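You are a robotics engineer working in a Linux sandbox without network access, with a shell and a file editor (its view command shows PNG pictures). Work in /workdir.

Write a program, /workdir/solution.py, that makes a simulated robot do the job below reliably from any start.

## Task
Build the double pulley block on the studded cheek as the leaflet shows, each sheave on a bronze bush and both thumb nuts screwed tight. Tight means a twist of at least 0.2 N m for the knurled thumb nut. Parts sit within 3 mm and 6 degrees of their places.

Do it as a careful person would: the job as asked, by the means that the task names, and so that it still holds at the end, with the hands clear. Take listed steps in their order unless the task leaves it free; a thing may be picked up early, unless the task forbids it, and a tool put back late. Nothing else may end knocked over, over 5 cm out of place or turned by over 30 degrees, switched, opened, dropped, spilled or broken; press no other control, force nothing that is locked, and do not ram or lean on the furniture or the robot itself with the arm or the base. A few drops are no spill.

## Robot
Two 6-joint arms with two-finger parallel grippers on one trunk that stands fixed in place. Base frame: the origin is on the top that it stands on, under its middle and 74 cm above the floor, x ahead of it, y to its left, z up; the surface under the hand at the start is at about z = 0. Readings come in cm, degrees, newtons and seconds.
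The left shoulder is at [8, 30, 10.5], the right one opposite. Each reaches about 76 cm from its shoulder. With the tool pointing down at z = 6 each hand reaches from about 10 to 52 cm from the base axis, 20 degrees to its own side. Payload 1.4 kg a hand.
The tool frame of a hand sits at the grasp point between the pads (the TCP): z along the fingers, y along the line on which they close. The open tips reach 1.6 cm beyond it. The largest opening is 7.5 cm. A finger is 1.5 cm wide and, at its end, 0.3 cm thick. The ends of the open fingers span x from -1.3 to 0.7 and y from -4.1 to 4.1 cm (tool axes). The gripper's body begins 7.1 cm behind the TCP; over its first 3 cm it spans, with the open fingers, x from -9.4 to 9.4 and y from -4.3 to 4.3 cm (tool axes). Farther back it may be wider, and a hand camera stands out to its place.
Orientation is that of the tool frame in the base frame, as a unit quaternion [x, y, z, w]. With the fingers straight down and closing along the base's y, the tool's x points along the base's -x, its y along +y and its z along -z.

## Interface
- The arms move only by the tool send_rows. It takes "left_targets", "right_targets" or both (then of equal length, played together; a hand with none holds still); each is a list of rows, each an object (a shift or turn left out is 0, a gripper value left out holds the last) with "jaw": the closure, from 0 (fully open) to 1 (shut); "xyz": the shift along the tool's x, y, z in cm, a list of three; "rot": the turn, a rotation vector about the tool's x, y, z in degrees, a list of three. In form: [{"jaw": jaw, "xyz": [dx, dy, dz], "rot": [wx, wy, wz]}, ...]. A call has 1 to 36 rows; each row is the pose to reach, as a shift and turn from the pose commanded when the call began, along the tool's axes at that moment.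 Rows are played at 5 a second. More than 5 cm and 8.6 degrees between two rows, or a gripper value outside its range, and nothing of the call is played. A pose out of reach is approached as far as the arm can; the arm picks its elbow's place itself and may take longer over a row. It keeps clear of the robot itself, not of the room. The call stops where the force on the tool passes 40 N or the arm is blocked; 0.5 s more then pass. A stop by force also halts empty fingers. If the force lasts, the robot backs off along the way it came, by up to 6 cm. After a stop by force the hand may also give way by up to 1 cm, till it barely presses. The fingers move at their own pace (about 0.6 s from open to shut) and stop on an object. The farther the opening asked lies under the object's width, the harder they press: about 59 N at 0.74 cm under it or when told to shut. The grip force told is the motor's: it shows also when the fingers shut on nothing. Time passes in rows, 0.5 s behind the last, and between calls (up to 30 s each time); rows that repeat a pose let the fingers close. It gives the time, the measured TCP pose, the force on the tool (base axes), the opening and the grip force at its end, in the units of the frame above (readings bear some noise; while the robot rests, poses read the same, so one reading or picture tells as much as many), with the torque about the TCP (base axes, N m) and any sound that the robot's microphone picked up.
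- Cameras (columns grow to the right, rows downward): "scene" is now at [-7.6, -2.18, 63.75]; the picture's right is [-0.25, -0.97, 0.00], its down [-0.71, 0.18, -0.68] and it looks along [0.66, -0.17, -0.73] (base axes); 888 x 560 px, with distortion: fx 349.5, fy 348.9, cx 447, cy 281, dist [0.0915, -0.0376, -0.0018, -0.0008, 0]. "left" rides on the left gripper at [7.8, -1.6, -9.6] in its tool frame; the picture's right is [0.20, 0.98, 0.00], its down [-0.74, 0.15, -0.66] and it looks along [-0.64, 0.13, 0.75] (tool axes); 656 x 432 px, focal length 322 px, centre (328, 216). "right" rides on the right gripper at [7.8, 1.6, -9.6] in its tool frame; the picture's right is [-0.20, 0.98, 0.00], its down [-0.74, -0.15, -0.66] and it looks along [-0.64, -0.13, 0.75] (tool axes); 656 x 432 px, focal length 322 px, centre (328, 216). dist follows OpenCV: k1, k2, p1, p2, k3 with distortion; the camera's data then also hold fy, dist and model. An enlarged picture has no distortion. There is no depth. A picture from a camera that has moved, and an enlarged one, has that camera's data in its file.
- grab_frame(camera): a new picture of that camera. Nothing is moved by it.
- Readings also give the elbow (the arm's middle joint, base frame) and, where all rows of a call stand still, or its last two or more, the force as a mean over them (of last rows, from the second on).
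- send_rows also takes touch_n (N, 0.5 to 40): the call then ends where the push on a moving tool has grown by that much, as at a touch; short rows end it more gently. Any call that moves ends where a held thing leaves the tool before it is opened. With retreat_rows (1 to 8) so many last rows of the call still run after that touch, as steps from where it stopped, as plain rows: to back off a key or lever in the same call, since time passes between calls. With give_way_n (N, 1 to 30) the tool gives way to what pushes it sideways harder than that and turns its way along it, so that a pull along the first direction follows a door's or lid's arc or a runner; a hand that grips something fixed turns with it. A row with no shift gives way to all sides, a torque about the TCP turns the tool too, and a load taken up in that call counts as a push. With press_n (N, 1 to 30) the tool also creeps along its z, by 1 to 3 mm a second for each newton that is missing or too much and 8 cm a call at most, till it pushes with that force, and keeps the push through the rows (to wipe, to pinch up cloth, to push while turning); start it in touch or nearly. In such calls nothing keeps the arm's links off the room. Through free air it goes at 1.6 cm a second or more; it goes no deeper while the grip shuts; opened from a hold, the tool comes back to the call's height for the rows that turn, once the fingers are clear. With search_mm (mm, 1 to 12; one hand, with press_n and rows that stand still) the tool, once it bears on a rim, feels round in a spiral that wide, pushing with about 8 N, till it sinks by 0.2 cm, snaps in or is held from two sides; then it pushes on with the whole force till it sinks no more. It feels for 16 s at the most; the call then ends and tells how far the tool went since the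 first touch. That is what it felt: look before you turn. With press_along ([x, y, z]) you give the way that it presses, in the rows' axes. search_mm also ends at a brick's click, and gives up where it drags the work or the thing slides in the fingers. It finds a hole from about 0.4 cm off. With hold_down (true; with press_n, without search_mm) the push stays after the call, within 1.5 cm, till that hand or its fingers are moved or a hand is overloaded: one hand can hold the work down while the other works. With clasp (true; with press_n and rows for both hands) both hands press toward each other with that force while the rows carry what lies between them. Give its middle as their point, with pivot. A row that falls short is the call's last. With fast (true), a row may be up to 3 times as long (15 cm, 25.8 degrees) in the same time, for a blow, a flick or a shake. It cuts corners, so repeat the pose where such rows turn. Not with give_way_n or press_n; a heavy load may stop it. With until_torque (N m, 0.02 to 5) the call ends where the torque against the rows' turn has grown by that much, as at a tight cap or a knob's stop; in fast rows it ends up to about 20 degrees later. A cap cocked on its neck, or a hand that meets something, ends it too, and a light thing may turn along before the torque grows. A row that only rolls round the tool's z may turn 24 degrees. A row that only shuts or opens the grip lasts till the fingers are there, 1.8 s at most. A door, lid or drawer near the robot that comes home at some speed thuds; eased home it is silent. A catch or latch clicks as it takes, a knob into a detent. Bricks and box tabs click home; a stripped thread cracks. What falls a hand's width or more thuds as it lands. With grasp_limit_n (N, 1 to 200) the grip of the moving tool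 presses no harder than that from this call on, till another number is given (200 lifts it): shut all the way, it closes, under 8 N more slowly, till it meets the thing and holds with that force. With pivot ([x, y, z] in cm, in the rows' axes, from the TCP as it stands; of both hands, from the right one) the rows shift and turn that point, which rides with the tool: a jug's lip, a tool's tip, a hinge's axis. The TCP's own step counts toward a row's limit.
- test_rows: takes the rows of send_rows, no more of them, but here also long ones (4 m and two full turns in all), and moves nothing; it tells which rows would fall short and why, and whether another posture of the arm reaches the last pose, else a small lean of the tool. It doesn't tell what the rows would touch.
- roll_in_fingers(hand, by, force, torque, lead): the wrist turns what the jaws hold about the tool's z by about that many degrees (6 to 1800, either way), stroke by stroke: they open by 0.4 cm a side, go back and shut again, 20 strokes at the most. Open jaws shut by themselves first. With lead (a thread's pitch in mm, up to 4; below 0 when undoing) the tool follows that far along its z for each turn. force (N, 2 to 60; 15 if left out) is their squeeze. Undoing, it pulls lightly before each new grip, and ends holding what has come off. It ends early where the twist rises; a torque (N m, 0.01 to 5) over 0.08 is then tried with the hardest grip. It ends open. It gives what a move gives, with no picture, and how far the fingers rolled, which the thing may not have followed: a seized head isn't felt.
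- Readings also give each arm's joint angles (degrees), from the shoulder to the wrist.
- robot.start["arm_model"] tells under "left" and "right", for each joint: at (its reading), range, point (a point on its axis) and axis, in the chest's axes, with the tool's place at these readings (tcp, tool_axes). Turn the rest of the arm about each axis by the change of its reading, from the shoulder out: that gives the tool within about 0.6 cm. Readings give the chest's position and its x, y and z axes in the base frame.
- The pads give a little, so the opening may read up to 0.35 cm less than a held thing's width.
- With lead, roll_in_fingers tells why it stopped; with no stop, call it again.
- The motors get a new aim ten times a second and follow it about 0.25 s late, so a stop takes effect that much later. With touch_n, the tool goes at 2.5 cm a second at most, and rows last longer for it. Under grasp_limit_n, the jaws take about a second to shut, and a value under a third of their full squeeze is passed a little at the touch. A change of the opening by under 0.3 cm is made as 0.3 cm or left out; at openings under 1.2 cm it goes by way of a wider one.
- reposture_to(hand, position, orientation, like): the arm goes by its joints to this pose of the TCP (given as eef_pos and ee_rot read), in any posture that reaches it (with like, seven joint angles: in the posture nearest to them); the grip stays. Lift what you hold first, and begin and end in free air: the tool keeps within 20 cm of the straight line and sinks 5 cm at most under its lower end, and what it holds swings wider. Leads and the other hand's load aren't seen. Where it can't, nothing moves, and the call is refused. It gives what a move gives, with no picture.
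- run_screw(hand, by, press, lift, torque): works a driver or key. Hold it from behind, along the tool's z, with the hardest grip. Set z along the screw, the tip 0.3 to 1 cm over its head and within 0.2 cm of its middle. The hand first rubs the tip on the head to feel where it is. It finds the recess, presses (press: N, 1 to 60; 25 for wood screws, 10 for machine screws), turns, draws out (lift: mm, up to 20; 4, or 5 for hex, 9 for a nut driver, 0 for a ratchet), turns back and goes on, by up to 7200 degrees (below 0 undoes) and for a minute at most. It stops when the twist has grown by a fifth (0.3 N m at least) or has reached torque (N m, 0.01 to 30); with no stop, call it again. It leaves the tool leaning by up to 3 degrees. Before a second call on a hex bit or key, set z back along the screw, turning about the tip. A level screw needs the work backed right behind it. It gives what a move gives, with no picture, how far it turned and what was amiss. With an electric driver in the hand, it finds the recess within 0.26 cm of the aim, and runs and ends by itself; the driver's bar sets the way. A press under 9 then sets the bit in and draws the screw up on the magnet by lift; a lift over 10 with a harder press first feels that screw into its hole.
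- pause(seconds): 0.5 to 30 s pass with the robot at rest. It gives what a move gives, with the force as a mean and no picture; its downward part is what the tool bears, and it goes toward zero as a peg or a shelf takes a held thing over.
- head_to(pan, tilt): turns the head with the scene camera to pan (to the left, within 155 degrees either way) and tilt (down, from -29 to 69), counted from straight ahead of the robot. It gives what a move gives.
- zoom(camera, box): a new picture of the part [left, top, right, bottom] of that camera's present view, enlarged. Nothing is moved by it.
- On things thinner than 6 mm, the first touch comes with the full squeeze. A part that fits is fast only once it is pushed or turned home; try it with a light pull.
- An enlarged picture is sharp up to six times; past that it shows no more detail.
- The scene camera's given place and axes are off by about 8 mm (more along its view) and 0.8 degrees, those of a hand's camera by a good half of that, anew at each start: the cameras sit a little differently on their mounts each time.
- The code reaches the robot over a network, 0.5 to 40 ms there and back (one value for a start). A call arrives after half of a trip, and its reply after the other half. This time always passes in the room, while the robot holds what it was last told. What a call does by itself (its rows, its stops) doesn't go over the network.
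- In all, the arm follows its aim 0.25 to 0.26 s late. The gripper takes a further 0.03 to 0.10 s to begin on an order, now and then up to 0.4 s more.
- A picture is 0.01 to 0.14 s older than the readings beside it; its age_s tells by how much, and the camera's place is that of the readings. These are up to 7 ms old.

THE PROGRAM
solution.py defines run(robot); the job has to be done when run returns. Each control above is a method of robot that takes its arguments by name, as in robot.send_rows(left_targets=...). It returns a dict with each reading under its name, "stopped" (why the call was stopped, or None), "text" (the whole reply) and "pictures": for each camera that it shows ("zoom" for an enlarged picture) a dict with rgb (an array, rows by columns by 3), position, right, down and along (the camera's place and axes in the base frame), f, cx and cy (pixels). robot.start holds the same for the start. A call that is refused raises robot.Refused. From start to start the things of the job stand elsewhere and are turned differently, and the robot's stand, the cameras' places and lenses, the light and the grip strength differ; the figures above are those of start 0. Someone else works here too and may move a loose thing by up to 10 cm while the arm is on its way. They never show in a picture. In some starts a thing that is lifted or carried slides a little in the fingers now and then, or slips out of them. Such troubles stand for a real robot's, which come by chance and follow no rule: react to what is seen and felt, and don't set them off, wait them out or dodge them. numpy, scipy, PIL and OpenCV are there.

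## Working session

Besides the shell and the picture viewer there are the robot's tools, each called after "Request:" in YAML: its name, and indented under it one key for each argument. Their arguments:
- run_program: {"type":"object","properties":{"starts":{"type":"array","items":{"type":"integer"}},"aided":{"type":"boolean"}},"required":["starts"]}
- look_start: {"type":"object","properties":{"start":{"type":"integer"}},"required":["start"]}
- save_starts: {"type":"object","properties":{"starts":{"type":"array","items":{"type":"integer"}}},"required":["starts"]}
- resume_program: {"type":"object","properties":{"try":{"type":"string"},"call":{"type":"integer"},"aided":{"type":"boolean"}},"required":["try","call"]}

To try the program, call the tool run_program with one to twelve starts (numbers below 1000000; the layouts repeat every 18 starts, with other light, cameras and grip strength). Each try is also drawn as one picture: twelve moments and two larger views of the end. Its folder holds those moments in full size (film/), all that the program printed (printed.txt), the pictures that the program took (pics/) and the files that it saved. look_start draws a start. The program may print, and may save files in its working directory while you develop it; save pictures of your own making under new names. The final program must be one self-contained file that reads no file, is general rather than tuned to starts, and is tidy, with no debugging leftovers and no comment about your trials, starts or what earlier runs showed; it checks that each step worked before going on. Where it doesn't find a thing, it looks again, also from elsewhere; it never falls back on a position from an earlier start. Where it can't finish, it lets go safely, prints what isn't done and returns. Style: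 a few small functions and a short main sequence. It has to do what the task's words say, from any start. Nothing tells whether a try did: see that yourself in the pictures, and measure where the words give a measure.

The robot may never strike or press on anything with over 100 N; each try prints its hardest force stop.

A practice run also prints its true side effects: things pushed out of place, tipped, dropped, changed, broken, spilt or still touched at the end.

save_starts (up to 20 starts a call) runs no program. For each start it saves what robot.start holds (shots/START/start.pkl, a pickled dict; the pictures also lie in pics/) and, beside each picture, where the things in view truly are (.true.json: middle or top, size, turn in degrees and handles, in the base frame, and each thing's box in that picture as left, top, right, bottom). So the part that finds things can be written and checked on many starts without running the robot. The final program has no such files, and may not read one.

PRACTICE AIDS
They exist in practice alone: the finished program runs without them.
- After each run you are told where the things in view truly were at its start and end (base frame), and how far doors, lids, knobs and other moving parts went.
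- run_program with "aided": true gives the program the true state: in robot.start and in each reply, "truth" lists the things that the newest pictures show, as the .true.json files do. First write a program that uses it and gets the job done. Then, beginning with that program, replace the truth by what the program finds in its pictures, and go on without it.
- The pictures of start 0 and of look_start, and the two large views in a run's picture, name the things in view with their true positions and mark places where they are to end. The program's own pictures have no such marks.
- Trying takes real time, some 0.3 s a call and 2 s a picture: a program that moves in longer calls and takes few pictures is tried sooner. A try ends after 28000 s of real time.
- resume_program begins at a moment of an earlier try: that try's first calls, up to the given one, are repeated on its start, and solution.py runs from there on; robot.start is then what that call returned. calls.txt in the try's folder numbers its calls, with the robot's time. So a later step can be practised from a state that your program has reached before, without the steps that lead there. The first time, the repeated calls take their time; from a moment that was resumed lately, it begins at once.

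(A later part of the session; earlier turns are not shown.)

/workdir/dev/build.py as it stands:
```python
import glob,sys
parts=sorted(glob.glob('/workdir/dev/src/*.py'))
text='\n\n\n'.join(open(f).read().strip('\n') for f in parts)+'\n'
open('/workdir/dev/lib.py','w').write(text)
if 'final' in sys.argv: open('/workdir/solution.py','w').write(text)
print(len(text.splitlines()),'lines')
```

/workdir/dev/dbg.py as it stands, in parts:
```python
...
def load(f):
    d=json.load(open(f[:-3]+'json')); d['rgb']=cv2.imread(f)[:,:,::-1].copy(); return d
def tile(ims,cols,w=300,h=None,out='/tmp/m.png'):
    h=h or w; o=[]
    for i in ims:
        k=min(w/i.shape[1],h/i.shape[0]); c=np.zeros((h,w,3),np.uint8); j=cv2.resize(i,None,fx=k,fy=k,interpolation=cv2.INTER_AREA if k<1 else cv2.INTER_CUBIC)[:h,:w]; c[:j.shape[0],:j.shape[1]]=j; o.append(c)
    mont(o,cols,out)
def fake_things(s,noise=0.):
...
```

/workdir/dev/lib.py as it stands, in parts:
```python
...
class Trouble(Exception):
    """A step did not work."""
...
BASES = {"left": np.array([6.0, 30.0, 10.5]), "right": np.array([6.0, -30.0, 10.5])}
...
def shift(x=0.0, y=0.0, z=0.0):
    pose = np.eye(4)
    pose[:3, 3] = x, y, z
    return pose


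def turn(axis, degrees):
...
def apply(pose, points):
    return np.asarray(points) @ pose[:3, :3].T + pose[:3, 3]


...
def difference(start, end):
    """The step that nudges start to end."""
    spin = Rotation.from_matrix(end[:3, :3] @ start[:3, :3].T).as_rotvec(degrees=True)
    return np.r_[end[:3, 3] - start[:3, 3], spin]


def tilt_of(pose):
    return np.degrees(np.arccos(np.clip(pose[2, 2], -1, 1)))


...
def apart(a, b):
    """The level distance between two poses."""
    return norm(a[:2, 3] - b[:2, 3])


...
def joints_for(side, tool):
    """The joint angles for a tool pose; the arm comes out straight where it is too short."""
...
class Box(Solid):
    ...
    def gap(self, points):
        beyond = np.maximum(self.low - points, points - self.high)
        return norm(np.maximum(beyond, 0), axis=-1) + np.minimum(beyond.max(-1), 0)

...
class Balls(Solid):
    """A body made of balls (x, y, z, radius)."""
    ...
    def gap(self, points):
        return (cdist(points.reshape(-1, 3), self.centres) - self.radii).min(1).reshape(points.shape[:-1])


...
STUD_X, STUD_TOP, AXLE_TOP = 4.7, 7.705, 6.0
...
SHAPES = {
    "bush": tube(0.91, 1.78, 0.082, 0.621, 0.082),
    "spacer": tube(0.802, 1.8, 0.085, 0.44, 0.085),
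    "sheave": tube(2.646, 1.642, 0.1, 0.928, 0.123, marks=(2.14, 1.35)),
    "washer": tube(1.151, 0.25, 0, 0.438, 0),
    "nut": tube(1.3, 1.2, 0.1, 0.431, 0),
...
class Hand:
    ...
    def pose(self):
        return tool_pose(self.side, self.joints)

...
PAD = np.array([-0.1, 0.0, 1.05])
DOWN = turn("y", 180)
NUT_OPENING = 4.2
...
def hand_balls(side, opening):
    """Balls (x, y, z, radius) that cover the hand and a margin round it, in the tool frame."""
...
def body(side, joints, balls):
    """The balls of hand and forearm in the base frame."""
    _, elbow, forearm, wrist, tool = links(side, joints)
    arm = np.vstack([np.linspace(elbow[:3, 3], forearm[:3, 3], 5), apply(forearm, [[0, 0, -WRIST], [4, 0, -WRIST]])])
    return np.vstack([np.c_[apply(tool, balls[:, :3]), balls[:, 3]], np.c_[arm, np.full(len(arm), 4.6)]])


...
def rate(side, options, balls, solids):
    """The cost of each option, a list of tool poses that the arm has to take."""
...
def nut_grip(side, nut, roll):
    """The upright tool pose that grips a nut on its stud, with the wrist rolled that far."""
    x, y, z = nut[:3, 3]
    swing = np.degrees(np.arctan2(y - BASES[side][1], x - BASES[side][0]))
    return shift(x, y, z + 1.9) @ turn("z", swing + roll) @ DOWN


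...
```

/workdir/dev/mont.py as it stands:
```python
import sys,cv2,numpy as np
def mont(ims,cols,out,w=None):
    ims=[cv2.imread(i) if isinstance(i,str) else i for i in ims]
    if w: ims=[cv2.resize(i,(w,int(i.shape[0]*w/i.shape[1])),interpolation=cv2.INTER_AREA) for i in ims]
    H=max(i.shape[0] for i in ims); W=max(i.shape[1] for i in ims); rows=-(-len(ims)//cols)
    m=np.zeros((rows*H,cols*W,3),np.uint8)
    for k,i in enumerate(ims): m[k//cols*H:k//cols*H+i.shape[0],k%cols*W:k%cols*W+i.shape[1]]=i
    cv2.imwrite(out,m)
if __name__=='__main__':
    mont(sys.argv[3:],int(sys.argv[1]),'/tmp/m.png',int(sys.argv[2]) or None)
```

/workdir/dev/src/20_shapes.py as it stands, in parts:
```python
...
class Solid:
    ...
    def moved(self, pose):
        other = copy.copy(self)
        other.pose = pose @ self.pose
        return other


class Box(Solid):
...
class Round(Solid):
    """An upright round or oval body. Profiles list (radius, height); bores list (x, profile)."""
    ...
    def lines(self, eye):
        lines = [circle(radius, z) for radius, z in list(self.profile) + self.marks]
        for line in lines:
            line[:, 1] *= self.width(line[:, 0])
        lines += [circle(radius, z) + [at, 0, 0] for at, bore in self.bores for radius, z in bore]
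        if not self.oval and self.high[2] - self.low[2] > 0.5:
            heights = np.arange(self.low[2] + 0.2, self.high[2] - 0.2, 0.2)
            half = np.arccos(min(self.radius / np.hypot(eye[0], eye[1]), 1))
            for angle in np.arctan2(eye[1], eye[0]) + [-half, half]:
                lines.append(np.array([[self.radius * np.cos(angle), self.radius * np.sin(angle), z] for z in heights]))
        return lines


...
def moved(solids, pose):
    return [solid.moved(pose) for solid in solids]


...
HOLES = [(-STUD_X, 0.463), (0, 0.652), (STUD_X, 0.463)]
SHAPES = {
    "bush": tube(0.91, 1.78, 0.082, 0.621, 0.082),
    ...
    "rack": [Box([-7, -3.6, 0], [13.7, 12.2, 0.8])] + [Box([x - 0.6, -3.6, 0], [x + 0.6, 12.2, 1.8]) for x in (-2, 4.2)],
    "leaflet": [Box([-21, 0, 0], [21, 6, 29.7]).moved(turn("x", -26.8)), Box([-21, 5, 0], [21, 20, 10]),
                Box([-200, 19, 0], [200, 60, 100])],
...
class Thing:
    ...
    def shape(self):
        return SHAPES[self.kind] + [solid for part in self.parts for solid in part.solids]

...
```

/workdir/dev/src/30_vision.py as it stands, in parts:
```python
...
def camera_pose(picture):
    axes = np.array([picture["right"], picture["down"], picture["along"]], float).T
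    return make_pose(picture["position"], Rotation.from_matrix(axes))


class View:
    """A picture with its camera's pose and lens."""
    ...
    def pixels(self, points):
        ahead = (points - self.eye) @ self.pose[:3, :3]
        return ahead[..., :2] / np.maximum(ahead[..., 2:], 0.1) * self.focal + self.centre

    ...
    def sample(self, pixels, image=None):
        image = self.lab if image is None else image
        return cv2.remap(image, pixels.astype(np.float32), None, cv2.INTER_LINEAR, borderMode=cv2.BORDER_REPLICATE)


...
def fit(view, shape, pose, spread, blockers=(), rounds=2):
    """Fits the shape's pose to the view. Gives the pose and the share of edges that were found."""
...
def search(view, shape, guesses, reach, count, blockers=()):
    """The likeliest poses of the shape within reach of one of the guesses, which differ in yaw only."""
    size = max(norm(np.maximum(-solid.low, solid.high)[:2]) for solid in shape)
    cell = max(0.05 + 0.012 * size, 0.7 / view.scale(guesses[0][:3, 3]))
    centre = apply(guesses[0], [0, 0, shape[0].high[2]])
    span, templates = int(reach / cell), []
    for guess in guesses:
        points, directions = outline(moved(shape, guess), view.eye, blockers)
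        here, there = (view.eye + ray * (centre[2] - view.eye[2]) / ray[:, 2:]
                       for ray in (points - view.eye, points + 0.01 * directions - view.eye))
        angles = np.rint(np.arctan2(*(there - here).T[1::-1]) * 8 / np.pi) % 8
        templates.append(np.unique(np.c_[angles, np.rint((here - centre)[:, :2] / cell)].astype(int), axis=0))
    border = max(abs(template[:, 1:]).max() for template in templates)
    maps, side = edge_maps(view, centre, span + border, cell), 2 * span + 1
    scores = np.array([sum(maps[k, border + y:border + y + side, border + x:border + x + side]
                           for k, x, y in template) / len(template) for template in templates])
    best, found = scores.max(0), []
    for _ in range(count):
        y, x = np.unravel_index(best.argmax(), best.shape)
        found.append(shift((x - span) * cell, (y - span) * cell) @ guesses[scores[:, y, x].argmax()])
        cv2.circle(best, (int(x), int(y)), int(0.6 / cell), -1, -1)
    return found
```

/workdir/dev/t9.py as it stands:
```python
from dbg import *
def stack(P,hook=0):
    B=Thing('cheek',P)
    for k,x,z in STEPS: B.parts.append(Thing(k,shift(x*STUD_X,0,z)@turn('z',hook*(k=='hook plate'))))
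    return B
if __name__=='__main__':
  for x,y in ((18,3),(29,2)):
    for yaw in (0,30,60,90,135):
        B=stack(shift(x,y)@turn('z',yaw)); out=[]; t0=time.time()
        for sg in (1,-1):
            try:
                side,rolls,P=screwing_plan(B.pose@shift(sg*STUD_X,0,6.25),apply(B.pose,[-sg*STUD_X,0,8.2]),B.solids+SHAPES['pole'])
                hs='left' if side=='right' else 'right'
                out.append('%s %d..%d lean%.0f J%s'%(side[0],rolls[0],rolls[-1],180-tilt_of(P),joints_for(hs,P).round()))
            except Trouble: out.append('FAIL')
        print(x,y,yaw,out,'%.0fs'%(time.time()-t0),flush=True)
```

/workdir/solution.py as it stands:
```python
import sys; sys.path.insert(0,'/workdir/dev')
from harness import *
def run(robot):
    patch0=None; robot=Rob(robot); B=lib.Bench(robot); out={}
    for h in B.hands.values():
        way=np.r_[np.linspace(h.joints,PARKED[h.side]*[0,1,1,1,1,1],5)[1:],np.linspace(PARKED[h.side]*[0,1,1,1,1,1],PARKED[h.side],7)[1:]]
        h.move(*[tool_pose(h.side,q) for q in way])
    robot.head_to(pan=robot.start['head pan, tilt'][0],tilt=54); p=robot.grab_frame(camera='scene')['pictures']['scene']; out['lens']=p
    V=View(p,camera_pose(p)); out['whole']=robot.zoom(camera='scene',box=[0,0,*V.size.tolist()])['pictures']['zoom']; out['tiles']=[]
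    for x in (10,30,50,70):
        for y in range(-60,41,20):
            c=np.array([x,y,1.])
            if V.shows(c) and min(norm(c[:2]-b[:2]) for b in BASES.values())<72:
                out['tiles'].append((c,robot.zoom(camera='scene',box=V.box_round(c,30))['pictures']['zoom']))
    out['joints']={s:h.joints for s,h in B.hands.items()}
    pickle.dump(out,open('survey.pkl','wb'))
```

View /tmp/m2.png

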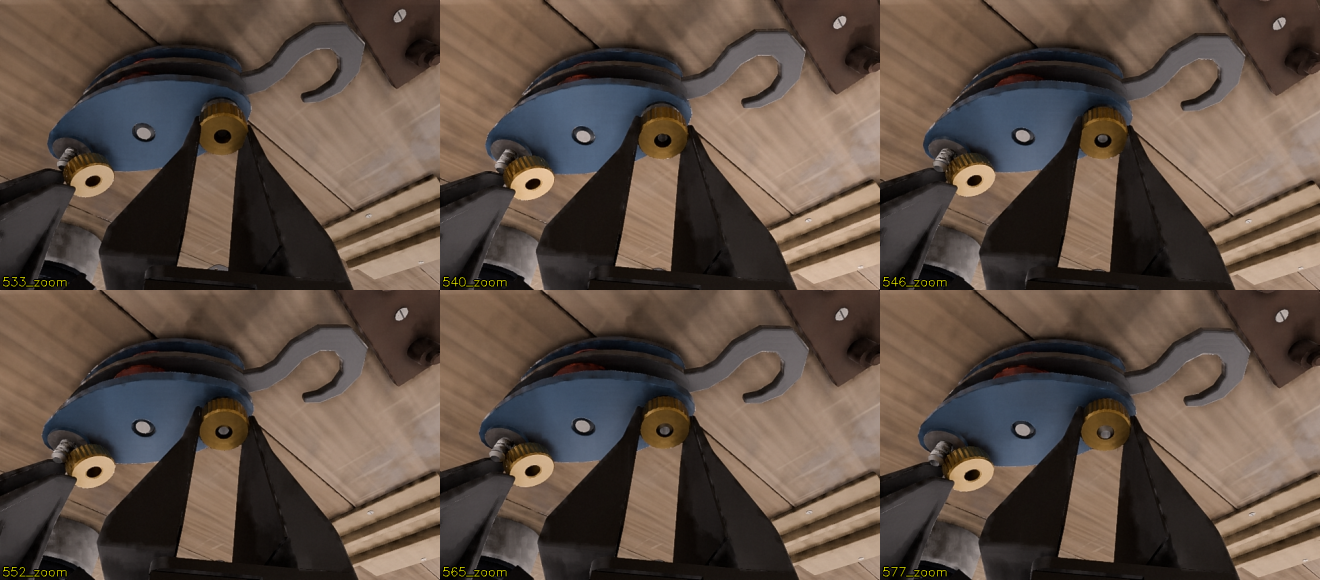

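```bash
cd /workdir; for r in 015 016 017; do echo == $r; grep -v " mv " runs/${r}_start12/log.txt | cut -c1-150 | head -42; done; sed -n 1,40p runs/016_start12/solution.py
```

```text
== 015
[435 0] nut at [4.7 0.  7. ]
[437 540]  see r cheek q0.64 [-0.27 -0.25 -0.02 -1.61 -0.73  0.08] z-0.00 tilt0.2 true[0.95 0.27]
[441 544]  see r cheek q0.66 [-0.04 -0.04 -0.05 -0.12  0.27 -0.19] z-0.05 tilt0.2 true[0.99 0.31]
[442 544] STROKE 0 nut [ 4.67 -0.02  7.01] q0.61 z 7.0 [([31.2, 0.6, 7.6], 57.0)] [([27.2, 3.0, 5.6], -31.0)]
[446 554] TURNED  -93.37231337231732
[450 558]  see r cheek q0.58 [-0.06 -0.09 -0.04  0.14  0.43 -2.67] z-0.09 tilt0.5 true[1.05 0.31]
[451 558] STROKE 1 nut [ 4.72 -0.01  7.01] q0.57 z 6.930555555555555 [([31.1, 0.2, 7.5], -144.0)] [([27.2, 2.9, 5.6], -34.0)]
[456 567] TURNED  -93.19547955872636
[460 572]  see r cheek q0.57 [ 0.03 -0.17  0.    0.11  0.35 -2.82] z-0.09 tilt0.9 true[1.02 0.28]
[461 572] STROKE 2 nut [ 4.72 -0.01  6.99] q0.61 z 6.861111111111111 [([31.0, -0.1, 7.4], 19.0)] [([27.3, 2.7, 5.6], -37.0)]
[467 582] TURNED  -92.85032737911254
[470 586]  see r cheek q0.57 [ 0.09 -0.13 -0.01  0.2   0.19 -5.94] z-0.10 tilt1.1 true[1.13 0.22]
[471 586] STROKE 3 nut [ 4.69 -0.01  6.94] q0.61 z 6.791666666666666 [([30.8, -0.7, 7.4], 178.0)] [([27.4, 2.5, 5.6], -43.0)]
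[476 595] TURNED  -92.86900694675903
[479 599]  see r cheek q0.54 [-0.06 -0.04  0.    0.07  0.45 -1.16] z-0.10 tilt1.6 true[1.19 0.16]
[480 599] STROKE 4 nut [ 4.69 -0.02  6.91] q0.66 z 6.722222222222221 [([30.8, -0.9, 7.3], -26.0)] [([27.4, 2.4, 5.6], -44.0)]
[485 609] TURNED  -92.9889330087119
[488 612]  see r cheek q0.48 [0. 0. 0. 0. 0. 0.] z-0.10 tilt1.6 true[1.29 0.06]
[488 612] Traceback (most recent call last):
  File "solution.py", line 13, in run
    lib.sight(B,h,blk)
    ~~~~~~~~~^^^^^^^^^
  File "/workdir/dev/harness.py", line 35, in sight
    try: return sight0(bench,hand,thing,*a,**k)
                ~~~~~~^^^^^^^^^^^^^^^^^^^^^^^^^
  File "/workdir/dev/lib.py", line 769, in sight
    raise Trouble(f"the {thing.kind} is not where it was")
lib.Trouble: the cheek is not where it was

== 016
[435 0] nut at [4.7 0.  7. ]
[437 540]  see r cheek q0.64 [-0.32 -0.29 -0.03 -1.61 -0.64  0.08] z-0.02 tilt0.1 true[0.99 0.31]
[440 544]  see r cheek q0.67 [-0.05 -0.02 -0.04 -0.21  0.27 -0.05] z-0.06 tilt0.3 true[1.04 0.34]
[441 544] STROKE 0 nut [ 4.74 -0.    7.01] q0.64 z7.00 [([31.2, 0.6, 7.6], 57.0)] [([27.2, 3.0, 5.6], -31.0)]
[446 555] TURNED  -93.16291146507837 0.09
[449 559]  see r cheek q0.67 [-0.01  0.02  0.04  0.08 -0.12 -1.53] z-0.02 tilt0.2 true[1.05 0.22]
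[450 559] STROKE 1 nut [ 4.72 -0.02  6.93] q0.65 z6.93 [([31.1, 0.4, 7.5], -143.0)] [([27.2, 2.9, 5.6], -33.0)]
[456 570] TURNED  -92.83566517289174 0.06
[460 574]  see r cheek q0.64 [ 0.16 -0.25  0.02 -0.02 -0.11 -2.96] z-0.00 tilt0.1 true[0.89 0.37]
[461 574] STROKE 2 nut [ 4.68 -0.01  6.82] q0.59 z6.86 [([31.0, 0.0, 7.4], 20.0)] [([27.2, 2.8, 5.6], -36.0)]
[466 585] TURNED  -92.68238753935282 0.07
[469 589]  see r cheek q0.67 [-0.03 -0.13 -0.01  0.01 -0.02 -3.87] z-0.01 tilt0.1 true[1.02 0.2 ]
[470 589] STROKE 3 nut [ 4.7  -0.04  6.75] q0.64 z6.79 [([30.9, -0.5, 7.4], 180.0)] [([27.3, 2.6, 5.6], -40.0)]
[474 599] TURNED  -92.62408786233945 0.1
[477 602]  see r cheek q0.69 [-0.03 -0.05  0.04  0.16 -0.07 -1.38] z0.03 tilt0.1 true[1.05 0.26]
[478 602] STROKE 4 nut [ 4.7  -0.03  6.63] q0.65 z6.72 [([30.8, -0.6, 7.3], -26.0)] [([27.3, 2.5, 5.6], -42.0)]
[483 613] TURNED  -93.08300545369009 0.08
[486 617]  see r cheek q0.69 [ 0.05 -0.15 -0.03 -0.13 -0.01 -2.01] z0.00 tilt0.1 true[1.   0.31]
[487 617] STROKE 5 nut [ 4.66 -0.02  6.59] q0.63 z6.65 [([30.7, -0.9, 7.2], 133.0)] [([27.3, 2.4, 5.6], -44.0)]
[491 627] TURNED  -92.70551413955775 0.1
[494 630]  see r cheek q0.69 [ 0.06 -0.17  0.02 -0.03 -0.02 -3.63] z0.02 tilt0.2 true[0.95 0.28]
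[495 630] STROKE 6 nut [ 4.65 -0.01  6.5 ] q0.62 z6.58 [([30.6, -1.2, 7.2], -71.0)] [([27.3, 2.2, 5.6], -47.0)]
[500 641] TURNED  -92.56392486725008 0.04
[503 644]  see r cheek q0.69 [ 0.   -0.19 -0.05 -0.04  0.07 -4.09] z-0.03 tilt0.2 true[1.04 0.26]
[504 644] STROKE 7 nut [ 4.68 -0.02  6.45] q0.68 z6.51 [([30.3, -1.7, 7.1], 88.0)] [([27.4, 2.0, 5.6], -51.0)]
[508 654] TURNED  -92.39611058400412 0.06
[512 659]  see r cheek q0.68 [ 0.14 -0.29 -0.02 -0.1   0.01 -3.48] z-0.05 tilt0.3 true[0.91 0.35]
[513 659] STROKE 8 nut [4.65 0.   6.42] q0.65 z6.44 [([30.2, -2.0, 7.0], -116.0)] [([27.4, 1.8, 5.6], -54.0)]
[519 670] TURNED  -92.61278977573355 0.08
[522 674]  see r cheek q0.69 [-0.12  0.04 -0.   -0.02  0.02 -0.63] z-0.05 tilt0.3 true[1.03 0.31]
[523 674] STROKE 9 nut [ 4.71 -0.01  6.34] q0.64 z6.37 [([30.1, -2.1, 7.0], 44.0)] [([27.4, 1.8, 5.6], -55.0)]
[523 674] CHECKPOINT near real 280 cpu 19 [array([-0.1 ,  0.33,  0.55,  1.59, -0.19, -3.44]), array([ 0.22,  0.31,  0.05,  2.94, -3.51, -5.18])]
[528 684] TURNED  -92.59920036986773 0.13
[531 688]  see r cheek q0.72 [ 0.04 -0.2   0.02 -0.06 -0.04 -4.18] z-0.03 tilt0.3 true[0.99 0.31]
[532 688] STROKE 10 nut [ 4.7  -0.02  6.26] q0.62 z6.31 [([29.8, -2.5, 6.9], -162.0)] [([27.4, 1.6, 5.6], -59.0)]
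[539 701] TURNED  -92.1275766805723 0.12
[543 705]  see r cheek q0.71 [ 0.03 -0.06  0.   -0.07 -0.08 -1.73] z-0.03 tilt0.4 true[0.96 0.27]
[544 705] STROKE 11 nut [ 4.7  -0.01  6.21] q0.57 z6.25 [([29.8, -2.6, 6.8], 18.0)] [([27.4, 1.5, 5.6], -61.0)]
[549 717] STOPPED send_rows stopped in row 19 (right hand): the torque grew by the amount asked; the commanded pose is now the measured one
[549 717] TURNED time: 716.8
left_eef_pos: [18.54, 29.78, 11.94]
left_ee_rot: [-0.033, 0.993, -0.004, 0.109]
== 017
[528 679] shut J6 93.1 M [0.0, -0.01, -0.01] F [-0.4, -0.4, -0.1] op 2.29 z8.24 nut [30.0, -2.2, 7.0] 39.0 blk -56.0 0 rel 95.0 
[530 684] turned J6 -92.3 M [-0.02, 0.14, 0.13] F [5.8, 4.3, 2.4] op 2.29 z8.14 nut [30.0, -2.2, 6.9] -161.0 blk -56.0 0 rel 255.0 
[533 688]  see r cheek q0.63 [ 0.04 -0.07  0.01  0.38  0.16 -1.06] z-0.04 tilt0.2 true[0.99 0.28]
[538 694] shut J6 93.4 M [0.04, -0.03, 0.09] F [1.4, 2.2, -0.2] op 2.47 z8.17 nut [30.0, -2.2, 6.9] -162.0 blk -57.0 0 rel 255.0 
[540 696] pressed J6 92.6 M [-0.58, 0.19, -0.04] F [-3.3, 2.4, 19.7] op 2.5 z7.90 nut [30.0, -2.2, 6.9] -162.0 blk -57.0 0 rel 255.0 
[542 697] step J6 63.0 M [-0.55, 0.45, 0.03] F [-4.3, -1.5, 21.1] op 2.51 z7.68 nut [30.0, -2.2, 6.9] 170.0 blk -57.0 0 rel 227.0 
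[544 698] step J6 51.6 M [-0.48, 0.43, 0.07] F [-4.9, -1.2, 21.0] op 2.5 z7.49 nut [30.0, -2.2, 6.9] 161.0 blk -57.0 0 rel 218.0 
[546 699] step J6 41.2 M [-0.62, 0.87, 0.17] F [0.6, 2.9, 25.4] op 2.5 z7.45 nut [30.0, -2.2, 6.9] 151.0 blk -57.0 1 rel 208.0 
[548 700] step J6 31.1 M [-0.48, 0.91, 0.2] F [-2.1, -0.6, 23.7] op 2.48 z7.41 nut [30.0, -2.3, 6.9] 140.0 blk -57.0 0 rel 197.0 
[550 701] step J6 19.7 M [-0.12, 0.56, 0.14] F [0.0, -1.8, 23.0] op 2.46 z7.38 nut [30.0, -2.2, 6.9] 129.0 blk -57.0 0 rel 186.0 
[552 702] step J6 9.2 M [-0.06, 0.5, 0.21] F [-1.2, -2.9, 25.2] op 2.42 z7.33 nut [30.0, -2.3, 6.9] 121.0 blk -57.0 0 rel 178.0 
[554 703] step J6 -1.5 M [-0.2, 0.62, 0.19] F [3.5, 2.4, 26.7] op 2.41 z7.22 nut [30.0, -2.2, 6.9] 110.0 blk -57.0 0 rel 167.0 
[556 704] step J6 -12.1 M [0.23, 0.51, 0.25] F [3.5, -0.8, 26.6] op 2.33 z7.21 nut [30.0, -2.2, 6.9] 104.0 blk -56.0 0 rel 160.0 
[558 705] step J6 -21.9 M [0.36, 0.38, 0.27] F [2.6, -2.4, 26.3] op 2.31 z7.19 nut [30.0, -2.2, 6.9] 93.0 blk -56.0 1 rel 149.0 
[560 706] step J6 -33.0 M [0.15, 0.0, 0.23] F [1.2, -2.2, 26.0] op 2.31 z7.17 nut [30.0, -2.2, 6.8] 81.0 blk -56.0 1 rel 137.0 
[562 707] step J6 -43.7 M [0.05, -0.29, 0.23] F [1.3, -4.1, 26.7] op 2.31 z7.15 nut [30.0, -2.2, 6.8] 69.0 blk -56.0 1 rel 125.0 
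[564 708] step J6 -54.2 M [-0.1, 0.17, 0.34] F [3.8, -4.3, 27.7] op 2.31 z7.13 nut [30.0, -2.2, 6.8] 58.0 blk -56.0 1 rel 114.0 
[566 709] step J6 -65.0 M [-0.22, -0.18, 0.28] F [1.6, -4.9, 26.3] op 2.31 z7.14 nut [30.0, -2.2, 6.8] 46.0 blk -57.0 1 rel 103.0 
[568 710] step J6 -76.9 M [-0.56, -0.1, 0.25] F [1.0, -3.9, 28.2] op 2.31 z7.11 nut [30.0, -2.2, 6.8] 34.0 blk -57.0 0 rel 91.0 
[570 711] open J6 -77.6 M [0.02, -0.49, 0.02] F [-1.8, -8.7, 25.0] op 4.36 z6.94 nut [30.0, -2.2, 6.8] 34.0 blk -57.0 1 rel 91.0 
import sys; sys.path.insert(0,'/workdir/dev')
from harness import *
def run(robot):
    patch(); robot=Rob(robot); B=restore('/workdir/runs/014_start12/cp_12.pkl',robot); h=B.hands['right']
    try:
        blk=B.block; nut=blk.shape[-1]; log('nut at',nut.pose[:3,3]); x=nut.pose[0,3]; z=7.0
        def aim(z,roll):
            c=apply(blk.pose,[x,0,z+.3+1.6]); d=c-BASES['right']
            return shift(*c)@turn('z',np.degrees(np.arctan2(d[1],d[0]))+roll)@DOWN
        lib.travel(B,h,shift(z=2)@aim(z,100),4.4); lib.sight(B,h,blk,1); h.move(aim(z,100),1)
        for i in range(14):
            h.settle(aim(z,100),.25); nut.pose=shift(x,0,z)
            try: lib.sight(B,h,blk,1)
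            except Trouble as e: log(e)
            v=h.look(apply(blk.pose,[x,0,z+.6]),5)
            F,q=lib.fit(v,SHAPES['nut'],blk.pose@shift(x,0,z),[.2,.2,.2,2,2,0],h.solids)
            rel=inv(blk.pose)@F; tr=[t for t in S.last['truth'] if 'nut' in t['name'] and t['centre'][2]>5]
            log('STROKE',i,'nut',rel[:3,3],'q%.2f'%q,'z%.2f'%z,[(t['centre'],t['yaw']) for t in tr],[(t['centre'],t['yaw']) for t in S.last['truth'] if 'top' in t['name']])
            if i==9: checkpoint(B,'near')
            h.settle(aim(z,100),.1); r=h.set_opening(0)
            r=h.follow([aim(z-.125*k*8/360,100-8*k) for k in range(1,26)],until_torque=.3); z=max(z-.125*200/360,6.25)
            log('TURNED',r['text'][:300] if r['stopped'] else '',h.joints[5],r['right_moment'][2])
            if r['stopped']:
                checkpoint(B,'tight'); r=robot.pause(seconds=1); log(r['right_moment'],r['right_ft_force'])
                h.look(apply(blk.pose,[x,0,z+.6]),15); log([(t['name'],t['centre'],t['yaw']) for t in S.last['truth']])
                h.set_opening(4.4); r=robot.pause(seconds=1); log(r['right_moment'],r['right_ft_force']); break
            h.set_opening(4.4)
            h.follow([aim(z,-100+20*k) for k in range(1,11)],fast=True)
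        h.move(shift(z=4)@h.pose); checkpoint(B,'nut1')
    except Exception: log(traceback.format_exc()); print('failed',traceback.format_exc()[-200:])
```

```bash
cd /workdir; python3 dev/build.py; cat > dev/t12.py <<'E'
from t9 import *
def plan(nut, hook, solids, own):
    holds = [hook @ shift(10.75,0,.4) @ turn("z", yaw) @ turn("y", lean) @ turn("z", roll) @ DOWN @ shift(*-PAD)
               for yaw in (-15,0,15) for lean in (0,10,20,30,40,50,60) for roll in (0,180)]
    rolls, plans = np.arange(100, -101, -10), []
    for side, helper in itertools.permutations(BASES):
        grips, balls = [nut_grip(side, nut, roll) for roll in rolls], hand_balls(side, NUT_OPENING)
        usable = rate(side, [[shift(z=0.5) @ grip] for grip in grips], balls, solids) < np.inf
        worker = [Balls(body(side, joints_for(side, grip), balls)) for grip in grips]
        costs = rate(helper, [[press, press@shift(z=-3)] for press in holds], hand_balls(helper, 6), solids)
        for cost, press in zip(costs, holds):
            if cost < np.inf:
                arm = body(helper, joints_for(helper, press), hand_balls(helper, 4.6))
                free = usable & [(solid.gap(arm[:, :3]) - arm[:, 3]).min() > 1.2 for solid in worker]
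                stroke = max((rolls[free & (np.cumsum(~free) == run)] for run in range(len(rolls))), key=len)
                if len(stroke) > 4:
                    plans.append((cost + 60 / len(stroke), side, stroke, press))
    if not plans: raise Trouble()
    return min(plans, key=lambda plan: plan[0])[1:]
for x,y in ((20,0),(29,2),(26,-8)):
    for yaw in range(0,360,30):
        B=stack(shift(x,y)@turn('z',yaw)); out=[]; t0=time.time(); hk=B.pose@B.parts[4].pose
        for sg in (1,-1):
            try:
                side,rolls,P=plan(B.pose@shift(sg*STUD_X,0,6.25),hk,B.solids+SHAPES['pole'],None)
                out.append('%s %3d lean%.0f'%(side[0],rolls[0]-rolls[-1],180-tilt_of(P)))
            except Trouble: out.append('FAIL')
        print(x,y,yaw,out,'%.0fs'%(time.time()-t0),flush=True)
E
OMP_NUM_THREADS=1 python3 dev/t12.py
```

```text
966 lines
20 0 0 ['FAIL', 'l  40 lean0'] 0s
20 0 30 ['FAIL', 'r 200 lean30'] 1s
20 0 60 ['FAIL', 'r 200 lean40'] 1s
20 0 90 ['FAIL', 'r 200 lean50'] 1s
20 0 120 ['FAIL', 'r 200 lean50'] 0s
20 0 150 ['FAIL', 'r 200 lean50'] 0s
20 0 180 ['FAIL', 'FAIL'] 0s
20 0 210 ['FAIL', 'l 200 lean50'] 0s
20 0 240 ['FAIL', 'l 200 lean50'] 0s
20 0 270 ['FAIL', 'l 200 lean50'] 1s
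20 0 300 ['FAIL', 'l 200 lean40'] 1s
20 0 330 ['FAIL', 'l 200 lean30'] 0s
29 2 0 ['FAIL', 'FAIL'] 0s
29 2 30 ['FAIL', 'r 200 lean30'] 0s
29 2 60 ['FAIL', 'r 200 lean40'] 1s
29 2 90 ['FAIL', 'r 200 lean40'] 1s
29 2 120 ['FAIL', 'r 200 lean50'] 0s
29 2 150 ['FAIL', 'r 200 lean50'] 0s
29 2 180 ['FAIL', 'l 170 lean30'] 1s
29 2 210 ['FAIL', 'l 200 lean50'] 1s
29 2 240 ['FAIL', 'l 200 lean50'] 0s
29 2 270 ['FAIL', 'l 200 lean40'] 1s
29 2 300 ['FAIL', 'l 200 lean40'] 1s
29 2 330 ['FAIL', 'l 200 lean30'] 0s
26 -8 0 ['FAIL', 'FAIL'] 0s
26 -8 30 ['FAIL', 'r 200 lean30'] 1s
26 -8 60 ['FAIL', 'r 200 lean40'] 1s
26 -8 90 ['FAIL', 'r 200 lean50'] 0s
26 -8 120 ['FAIL', 'r 200 lean50'] 0s
26 -8 150 ['FAIL', 'r 140 lean30'] 1s
26 -8 180 ['FAIL', 'FAIL'] 1s
26 -8 210 ['FAIL', 'l  60 lean30'] 0s
26 -8 240 ['FAIL', 'l 200 lean50'] 0s
26 -8 270 ['FAIL', 'l 200 lean40'] 1s
26 -8 300 ['FAIL', 'l 140 lean40'] 1s
26 -8 330 ['FAIL', 'l 110 lean30'] 0s
```

```bash
cd /workdir
cat > dev/t13.py <<'E'
from dbg import *
import glob
ims=[pickle.load(open(f,'rb'))['whole']['rgb'][:,:,::-1].copy() for f in sorted(glob.glob('runs/02[01]*/survey.pkl'))]
tile(ims[:6],3,590,372)
E
python3 dev/t13.py
```

```text
(no output)
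```

View /tmp/m.png

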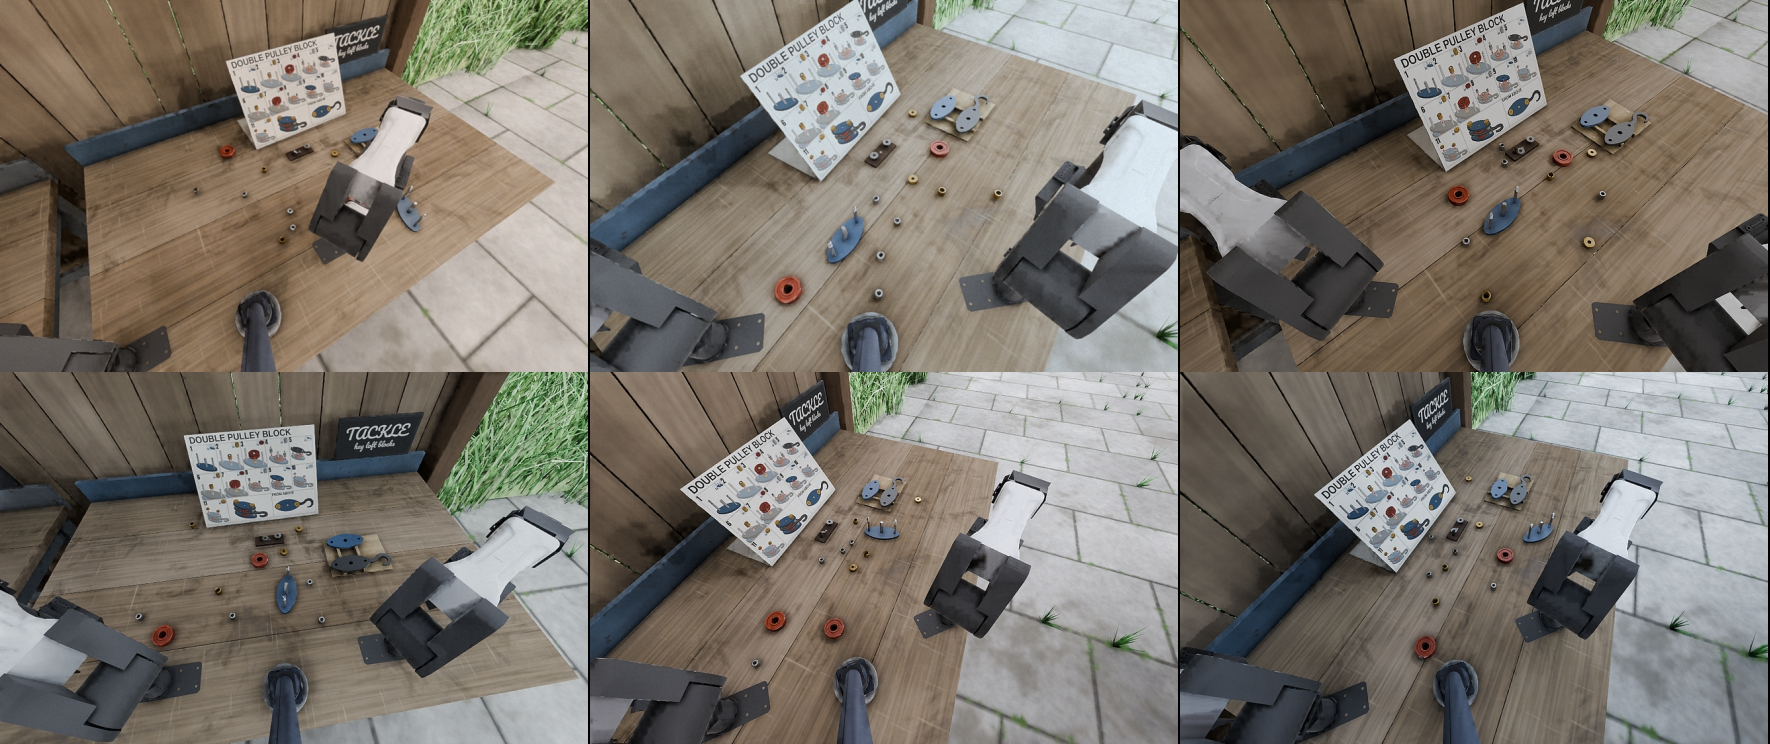

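```bash
cd /workdir; python3 - <<'E'
import re
p='dev/src/30_vision.py'; s=open(p).read()
s=s.replace('''    """The likeliest poses of the shape within reach of one of the guesses, which differ in yaw only."""''','''    """The likeliest (score, pose) pairs for the shape within reach of the guesses, which differ in yaw only."""''')
s=s.replace('''        found.append(shift((x - span) * cell, (y - span) * cell) @ guesses[scores[:, y, x].argmax()])''','''        found.append((best[y, x], shift((x - span) * cell, (y - span) * cell) @ guesses[scores[:, y, x].argmax()]))''')
open(p,'w').write(s)
p='dev/src/20_shapes.py'; s=open(p).read()
s=s.replace('''    "leaflet": [Box([-21, 0, 0], [21, 6, 29.7]).moved(turn("x", -26.8)),''','''    "leaflet": [Box([-21, 0, 0], [21, 6, 29.7]).moved(LEAFLET_FACE.pose),''')
s=s.replace('''SHAPES = {''','''LEAFLET_FACE = Box([-21, 0, 0], [21, 0.05, 29.7], drawn=True).moved(turn("x", -26.8))
HOOK_RING = Round([(2.33, 0), (2.33, 0.8)], [(0, [(1.35, 0), (1.35, 0.8)])], x=10.75)
SHAPES = {''')
open(p,'w').write(s)
E
cat > dev/src/60_survey.py <<'E'
# ---------------------------------------------------------------- finding the things

def find_leaflet(view):
    """The leaflet stands where a pale face of its size, turned to the robot, stands out most."""
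    lab = view.lab
    pale = cv2.morphologyEx(lab[..., 0] - norm(lab[..., 1:], axis=2), cv2.MORPH_CLOSE, np.ones((15, 15)))
    pale, steps = cv2.GaussianBlur(pale, (0, 0), 2), np.linspace(-1, 1, 9)
    border = np.array([(a, 0, b) for end in (-1, 1) for step in steps for a, b in ((end, step), (step, end))])
    inner, outer = (apply(LEAFLET_FACE.pose, border * [21 + by, 0, 14.85 + by] + [0, 0, 14.85]) for by in (-1.5, 1.5))
    places = np.array(list(itertools.product(np.arange(20, 90, 1.2), np.arange(-60, 60, 1.2), [0])))
    best = -np.inf, None
    for yaw in range(-180, 1, 3):
        inside, outside = (view.sample(view.pixels(places[:, None] + apply(turn("z", yaw), ring)), pale) for ring in (inner, outer))
        scores = np.tanh((inside - outside) / 25).mean(1)
        best = max(best, (scores.max(), shift(*places[scores.argmax()]) @ turn("z", yaw)), key=lambda pair: pair[0])
    pose, quality = fit(view, [LEAFLET_FACE], best[1], [0.8] * 3 + [1, 1, 2], rounds=3)
    return best, pose, quality


def candidates(view, shape, centre, half, yaws, tilt=0):
    """Scored poses of the shape in the level square that reaches half cm from centre."""
    count = int(half * shape[0].high[2] / (0.15 * view.eye[2])) + 1
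    offsets = (np.arange(count) * 2 + 1 - count) * half / count
    for x, y in itertools.product(offsets, offsets):
        guesses = [shift(*centre) @ shift(x, y) @ turn("z", yaw) @ turn("y", tilt) for yaw in yaws]
        yield from search(view, shape, guesses, half / count + 0.2, 3)
E
python3 dev/build.py; cat > dev/t14.py <<'E'
from dbg import *
import glob,re
for f in sorted(glob.glob('runs/02[01]*/survey.pkl')):
    s=int(re.search(r'start(\d+)',f).group(1)); d=pickle.load(open(f,'rb')); T=fake_things(s); t0=time.time()
    V=View(d['whole'],camera_pose(d['whole'])); (sc,g),P,q=find_leaflet(V); L=[t for t in T if t.kind=='leaflet'][0].pose
    print(s,'leaflet %.2f'%sc,difference(L,g),difference(L,P),'q%.2f'%q,'%.1fs'%(time.time()-t0))
    views=[(c,View(p,camera_pose(p))) for c,p in d['tiles']]
    for k,z,yaws in (('cheek',0,range(0,180,6)),('top cheek',1.8,range(0,180,6)),('stand',0,range(0,180,6)),('sheave',0,[0]),('nut',0,[0]),('bush',0,[0]),('spacer',0,[0]),('washer',1.5,[0])):
        t0=time.time(); C=[(sc,P,v) for c,v in views for sc,P in candidates(v,SHAPES[k],[c[0],c[1],z],10,yaws)]
        C=[c for c in C if apply(inv(L),c[1][:3,3])[1]<0]
        C.sort(key=lambda c:-c[0]); t1=time.time(); out=[]; seen=[]
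        for sc,P,v in C:
            if any(apart(P,o)<.8 for o in seen): continue
            seen.append(P)
            if len(seen)>(9 if k in('nut','bush','spacer','washer') else 4): break
            F,q=fit(v,SHAPES[k],P,[.2,.2,.3,1,1,2 if len(yaws)>1 else 0],rounds=1)
            n=min(T,key=lambda t:apart(t.pose,F)+9*(t.kind=='rack')); out.append('%s%.0f/%.0f'%((n.kind[:2].upper() if n.kind==k else n.kind[:2]) if apart(n.pose,F)<3.2 else '--',sc*100,q*100))
        print('  %-9s'%k,' '.join(out),'%.1f+%.1fs'%(t1-t0,time.time()-t1),flush=True)
E
OMP_NUM_THREADS=1 python3 dev/t14.py
```

```text
996 lines
14 leaflet 0.90 [ 1.35  0.67  0.    0.    0.   -1.  ] [0.57 0.04 0.73 0.42 1.77 1.2 ] q0.78 3.2s
  cheek     CH31/78 to27/46 CH23/61 --19/31 9.2+0.2s
  top cheek TO65/84 ch36/42 sp23/28 ch22/28 4.5+0.1sTraceback (most recent call last):
  File "/workdir/dev/t14.py", line 9, in <module>
    t0=time.time(); C=[(sc,P,v) for c,v in views for sc,P in candidates(v,SHAPES[k],[c[0],c[1],z],10,yaws)]
                                                             ~~~~~~~~~~^^^^^^^^^^^^^^^^^^^^^^^^^^^^^^^^^^^
  File "/workdir/dev/lib.py", line 791, in candidates
    yield from search(view, shape, guesses, half / count + 0.2, 3)
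               ~~~~~~^^^^^^^^^^^^^^^^^^^^^^^^^^^^^^^^^^^^^^^^^^^^^
  File "/workdir/dev/lib.py", line 451, in search
    points, directions = outline(moved(shape, guess), view.eye, blockers)
                         ~~~~~~~^^^^^^^^^^^^^^^^^^^^^^^^^^^^^^^^^^^^^^^^^
  File "/workdir/dev/lib.py", line 311, in outline
    directions.append(np.gradient(line, axis=0, edge_order=2))
                      ~~~~~~~~~~~^^^^^^^^^^^^^^^^^^^^^^^^^^^^
    raise ValueError(
        "Shape of array too small to calculate a numerical gradient, "
        "at least (edge_order + 1) elements are required.")
ValueError: Shape of array too small to calculate a numerical gradient, at least (edge_order + 1) elements are required.
```

```bash
cd /workdir; sed -i 's/self.high\[2\] - self.low\[2\] > 0.5:/self.high[2] - self.low[2] > 1:/' dev/src/20_shapes.py; python3 dev/build.py; sed -i 's/range(0,180,6)/range(0,180,9)/g' dev/t14.py;  OMP_NUM_THREADS=1 python3 dev/t14.py
```

```text
996 lines
14 leaflet 0.90 [ 1.35  0.67  0.    0.    0.   -1.  ] [0.57 0.04 0.73 0.42 1.77 1.2 ] q0.78 2.5s
  cheek     CH31/78 to27/46 CH23/61 --19/31 6.8+0.2s
  top cheek TO65/84 ch35/47 TO30/87 ch21/29 3.0+0.1s
  stand     ST30/46 to21/30 sp20/33 sp19/31 4.3+0.2s
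  sheave    nu22/23 wa19/26 bu16/25 --16/29 1.8+0.2s
  nut       NU64/78 wa45/55 bu34/39 sp32/25 sp30/30 bu28/23 sp28/33 NU27/71 NU26/79 1.9+0.2s
  bush      BU57/61 BU57/59 sp45/46 sp44/41 sp42/44 sp42/42 to32/28 nu30/18 BU29/37 2.2+0.2s
  spacer    SP58/55 SP57/61 SP50/54 SP49/55 bu48/44 bu45/40 to34/31 nu30/0 --29/32 2.1+0.2s
  washer    nu61/59 WA51/69 sp39/46 bu38/31 sp33/43 sp31/30 sp29/32 bu26/32 --25/27 1.0+0.2s
19 leaflet 0.72 [ 1.23  0.48  0.    0.    0.   -1.  ] [ 0.58  0.36  1.6  -3.16  1.44 -0.65] q0.78 3.3s
  cheek     CH33/79 --25/41 --22/39 --20/31 7.5+0.3s
  top cheek TO66/88 ch43/55 ho42/81 --22/31 3.3+0.1s
  stand     ST29/54 ch23/33 --20/38 --19/30 5.1+0.2s
  sheave    SH64/75 SH59/78 wa22/31 nu20/24 2.1+0.2s
  nut       NU62/76 NU62/76 st56/53 wa52/61 sh40/37 sh39/39 sp37/25 NU33/78 sp33/29 1.8+0.2s
  bush      BU65/69 BU61/68 sp50/38 sp48/34 sp45/38 sh43/40 sp42/43 ho38/31 to35/31 2.1+0.2s
  spacer    SP62/63 SP60/56 SP59/59 SP55/63 bu53/47 bu47/49 ho38/24 sh37/30 to35/24 2.3+0.2s
  washer    WA60/63 nu59/46 WA59/65 nu52/46 sh43/31 sp42/52 sp38/47 sh38/47 sp33/44 0.9+0.1s
20 leaflet 0.91 [ 0.38 -0.34  0.    0.    0.   -2.  ] [ 2.15 -0.86  0.68 -3.62  0.75 -2.38] q0.91 1.9s
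  cheek     CH44/81 --25/41 --24/35 --21/31 6.3+0.2s
  top cheek TO66/89 ho55/85 ch47/62 TO28/89 3.2+0.1s
  stand     wa28/56 --21/27 bu20/26 --20/24 4.7+0.2s
  sheave    SH63/73 SH54/81 nu22/22 nu21/21 1.8+0.2s
  nut       NU65/73 NU64/78 wa48/62 st40/56 sh38/36 sh38/39 bu37/31 sp29/28 NU28/29 1.7+0.2s
  bush      BU59/69 BU59/61 sp50/40 sp44/42 sp43/45 sp43/41 sh37/27 --36/30 --36/28 2.1+0.2s
  spacer    SP62/64 SP58/62 SP55/67 SP51/62 bu50/43 bu42/49 --35/26 --35/28 --33/33 2.1+0.2s
  washer    nu66/54 nu64/59 WA56/72 st54/68 bu50/43 sh39/45 sh37/46 sp32/52 sp29/28 0.9+0.2s
21 leaflet 0.93 [-1.75 -0.13  0.    0.    0.    2.  ] [-1.02 -0.08  0.1  -0.05  1.49 -0.93] q0.65 2.0s
  cheek     CH30/77 --24/32 --24/31 to23/44 7.6+0.3s
  top cheek TO63/89 ho49/79 ch38/57 sh22/32 3.5+0.2s
  stand     ST26/50 to23/27 ch21/28 ch20/26 6.6+0.2s
  sheave    SH62/76 SH60/78 nu24/24 --23/34 1.9+0.2s
  nut       NU63/83 NU62/83 wa44/56 sh36/41 sh35/37 bu34/31 st33/56 sp29/29 NU29/80 1.8+0.2s
  bush      BU58/65 BU57/68 sp46/44 sp45/39 sp45/46 sp42/45 sh39/28 sh36/29 to34/27 2.4+0.2s
  spacer    SP59/67 SP57/61 SP57/67 SP53/66 bu46/47 bu46/44 to36/29 ch34/33 sh32/27 2.4+0.2s
  washer    nu61/67 nu59/71 st55/70 WA54/70 sh41/27 sh38/28 sp38/38 sp35/44 --30/33 1.0+0.2s
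26 leaflet 0.92 [ 2.24 -0.5   0.    0.    0.   -2.  ] [ 0.96 -0.83  1.41 -2.09  1.53 -0.34] q0.80 2.3s
  cheek     CH29/88 ho26/43 --25/42 --22/27 8.1+0.3s
  top cheek TO71/89 ho60/85 ch39/64 TO30/90 4.1+0.2s
  stand     wa30/57 to22/34 to21/36 --20/32 4.8+0.2s
  sheave    SH66/75 SH64/72 SH24/32 nu20/25 2.1+0.2s
  nut       NU64/82 NU63/73 st46/60 sh40/34 sh39/35 sp34/28 bu30/31 NU29/32 NU27/78 2.2+0.2s
  bush      BU61/69 BU59/72 sp47/44 sp45/48 sh44/39 sp44/41 sp43/44 sh41/27 to36/30 2.5+0.3s
  spacer    SP56/65 SP55/63 SP53/60 SP51/72 bu48/47 bu46/42 to37/23 ho34/28 sh34/27 2.9+0.3s
  washer    nu65/58 nu60/63 st53/73 sh43/44 sh41/39 sp36/39 bu33/41 sp29/34 sp29/33 1.3+0.3s
27 leaflet 0.88 [-0.56 -1.8   0.    0.    0.    1.  ] [ 0.02 -1.87  0.36 -2.97  2.92  0.86] q0.81 2.5s
  cheek     CH47/87 --26/41 to24/43 --22/27 7.8+0.2s
  top cheek ho59/84 TO49/89 ch44/56 TO29/89 4.3+0.1s
  stand     wa35/58 --21/36 --20/37 nu20/25 5.4+0.2s
  sheave    SH65/69 SH61/73 nu21/19 --21/26 2.3+0.2s
  nut       NU66/75 NU62/78 wa45/55 sh41/44 bu40/27 sh39/32 st33/53 sp32/32 bu30/34 2.2+0.2s
  bush      BU59/63 BU56/68 sp50/38 sp45/46 sp44/47 sp42/47 sh41/36 sh39/35 ho34/30 2.3+0.2s
  spacer    SP65/57 SP58/57 SP57/60 SP52/67 bu51/48 bu46/44 to36/21 ho35/26 wa31/23 2.2+0.2s
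  washer    nu64/63 WA58/69 nu57/59 st44/61 sh43/37 sh42/44 bu38/37 sp33/39 sp33/27 1.0+0.1s
35 leaflet 0.87 [-1.2   2.14  0.    0.    0.   -1.  ] [-0.55  1.67  1.12 -1.73  2.32 -0.03] q0.78 2.4s
  cheek     CH33/82 to30/44 ho27/41 --23/21 9.3+0.4s
  top cheek TO67/89 ho58/85 ch43/62 --23/29 4.4+0.2s
  stand     ST33/52 sp23/32 sp22/30 nu21/32 5.3+0.2s
  sheave    SH63/69 SH61/69 SH25/33 nu20/21 2.0+0.2s
  nut       NU65/68 NU64/81 wa49/55 wa47/55 sh41/35 sh40/28 sp38/28 bu36/36 bu35/31 1.7+0.2s
  bush      BU59/67 BU59/66 sp52/37 sp47/38 sp45/42 sp45/41 sh45/31 sh42/31 to34/29 2.0+0.2s
  spacer    SP61/66 SP60/70 SP59/60 SP55/64 bu51/48 bu47/46 to37/29 ho35/29 sh35/31 2.1+0.2s
  washer    nu69/53 nu62/60 WA57/68 WA56/74 sp48/46 sp46/47 sh45/42 sh41/31 sp32/34 0.9+0.2s
```

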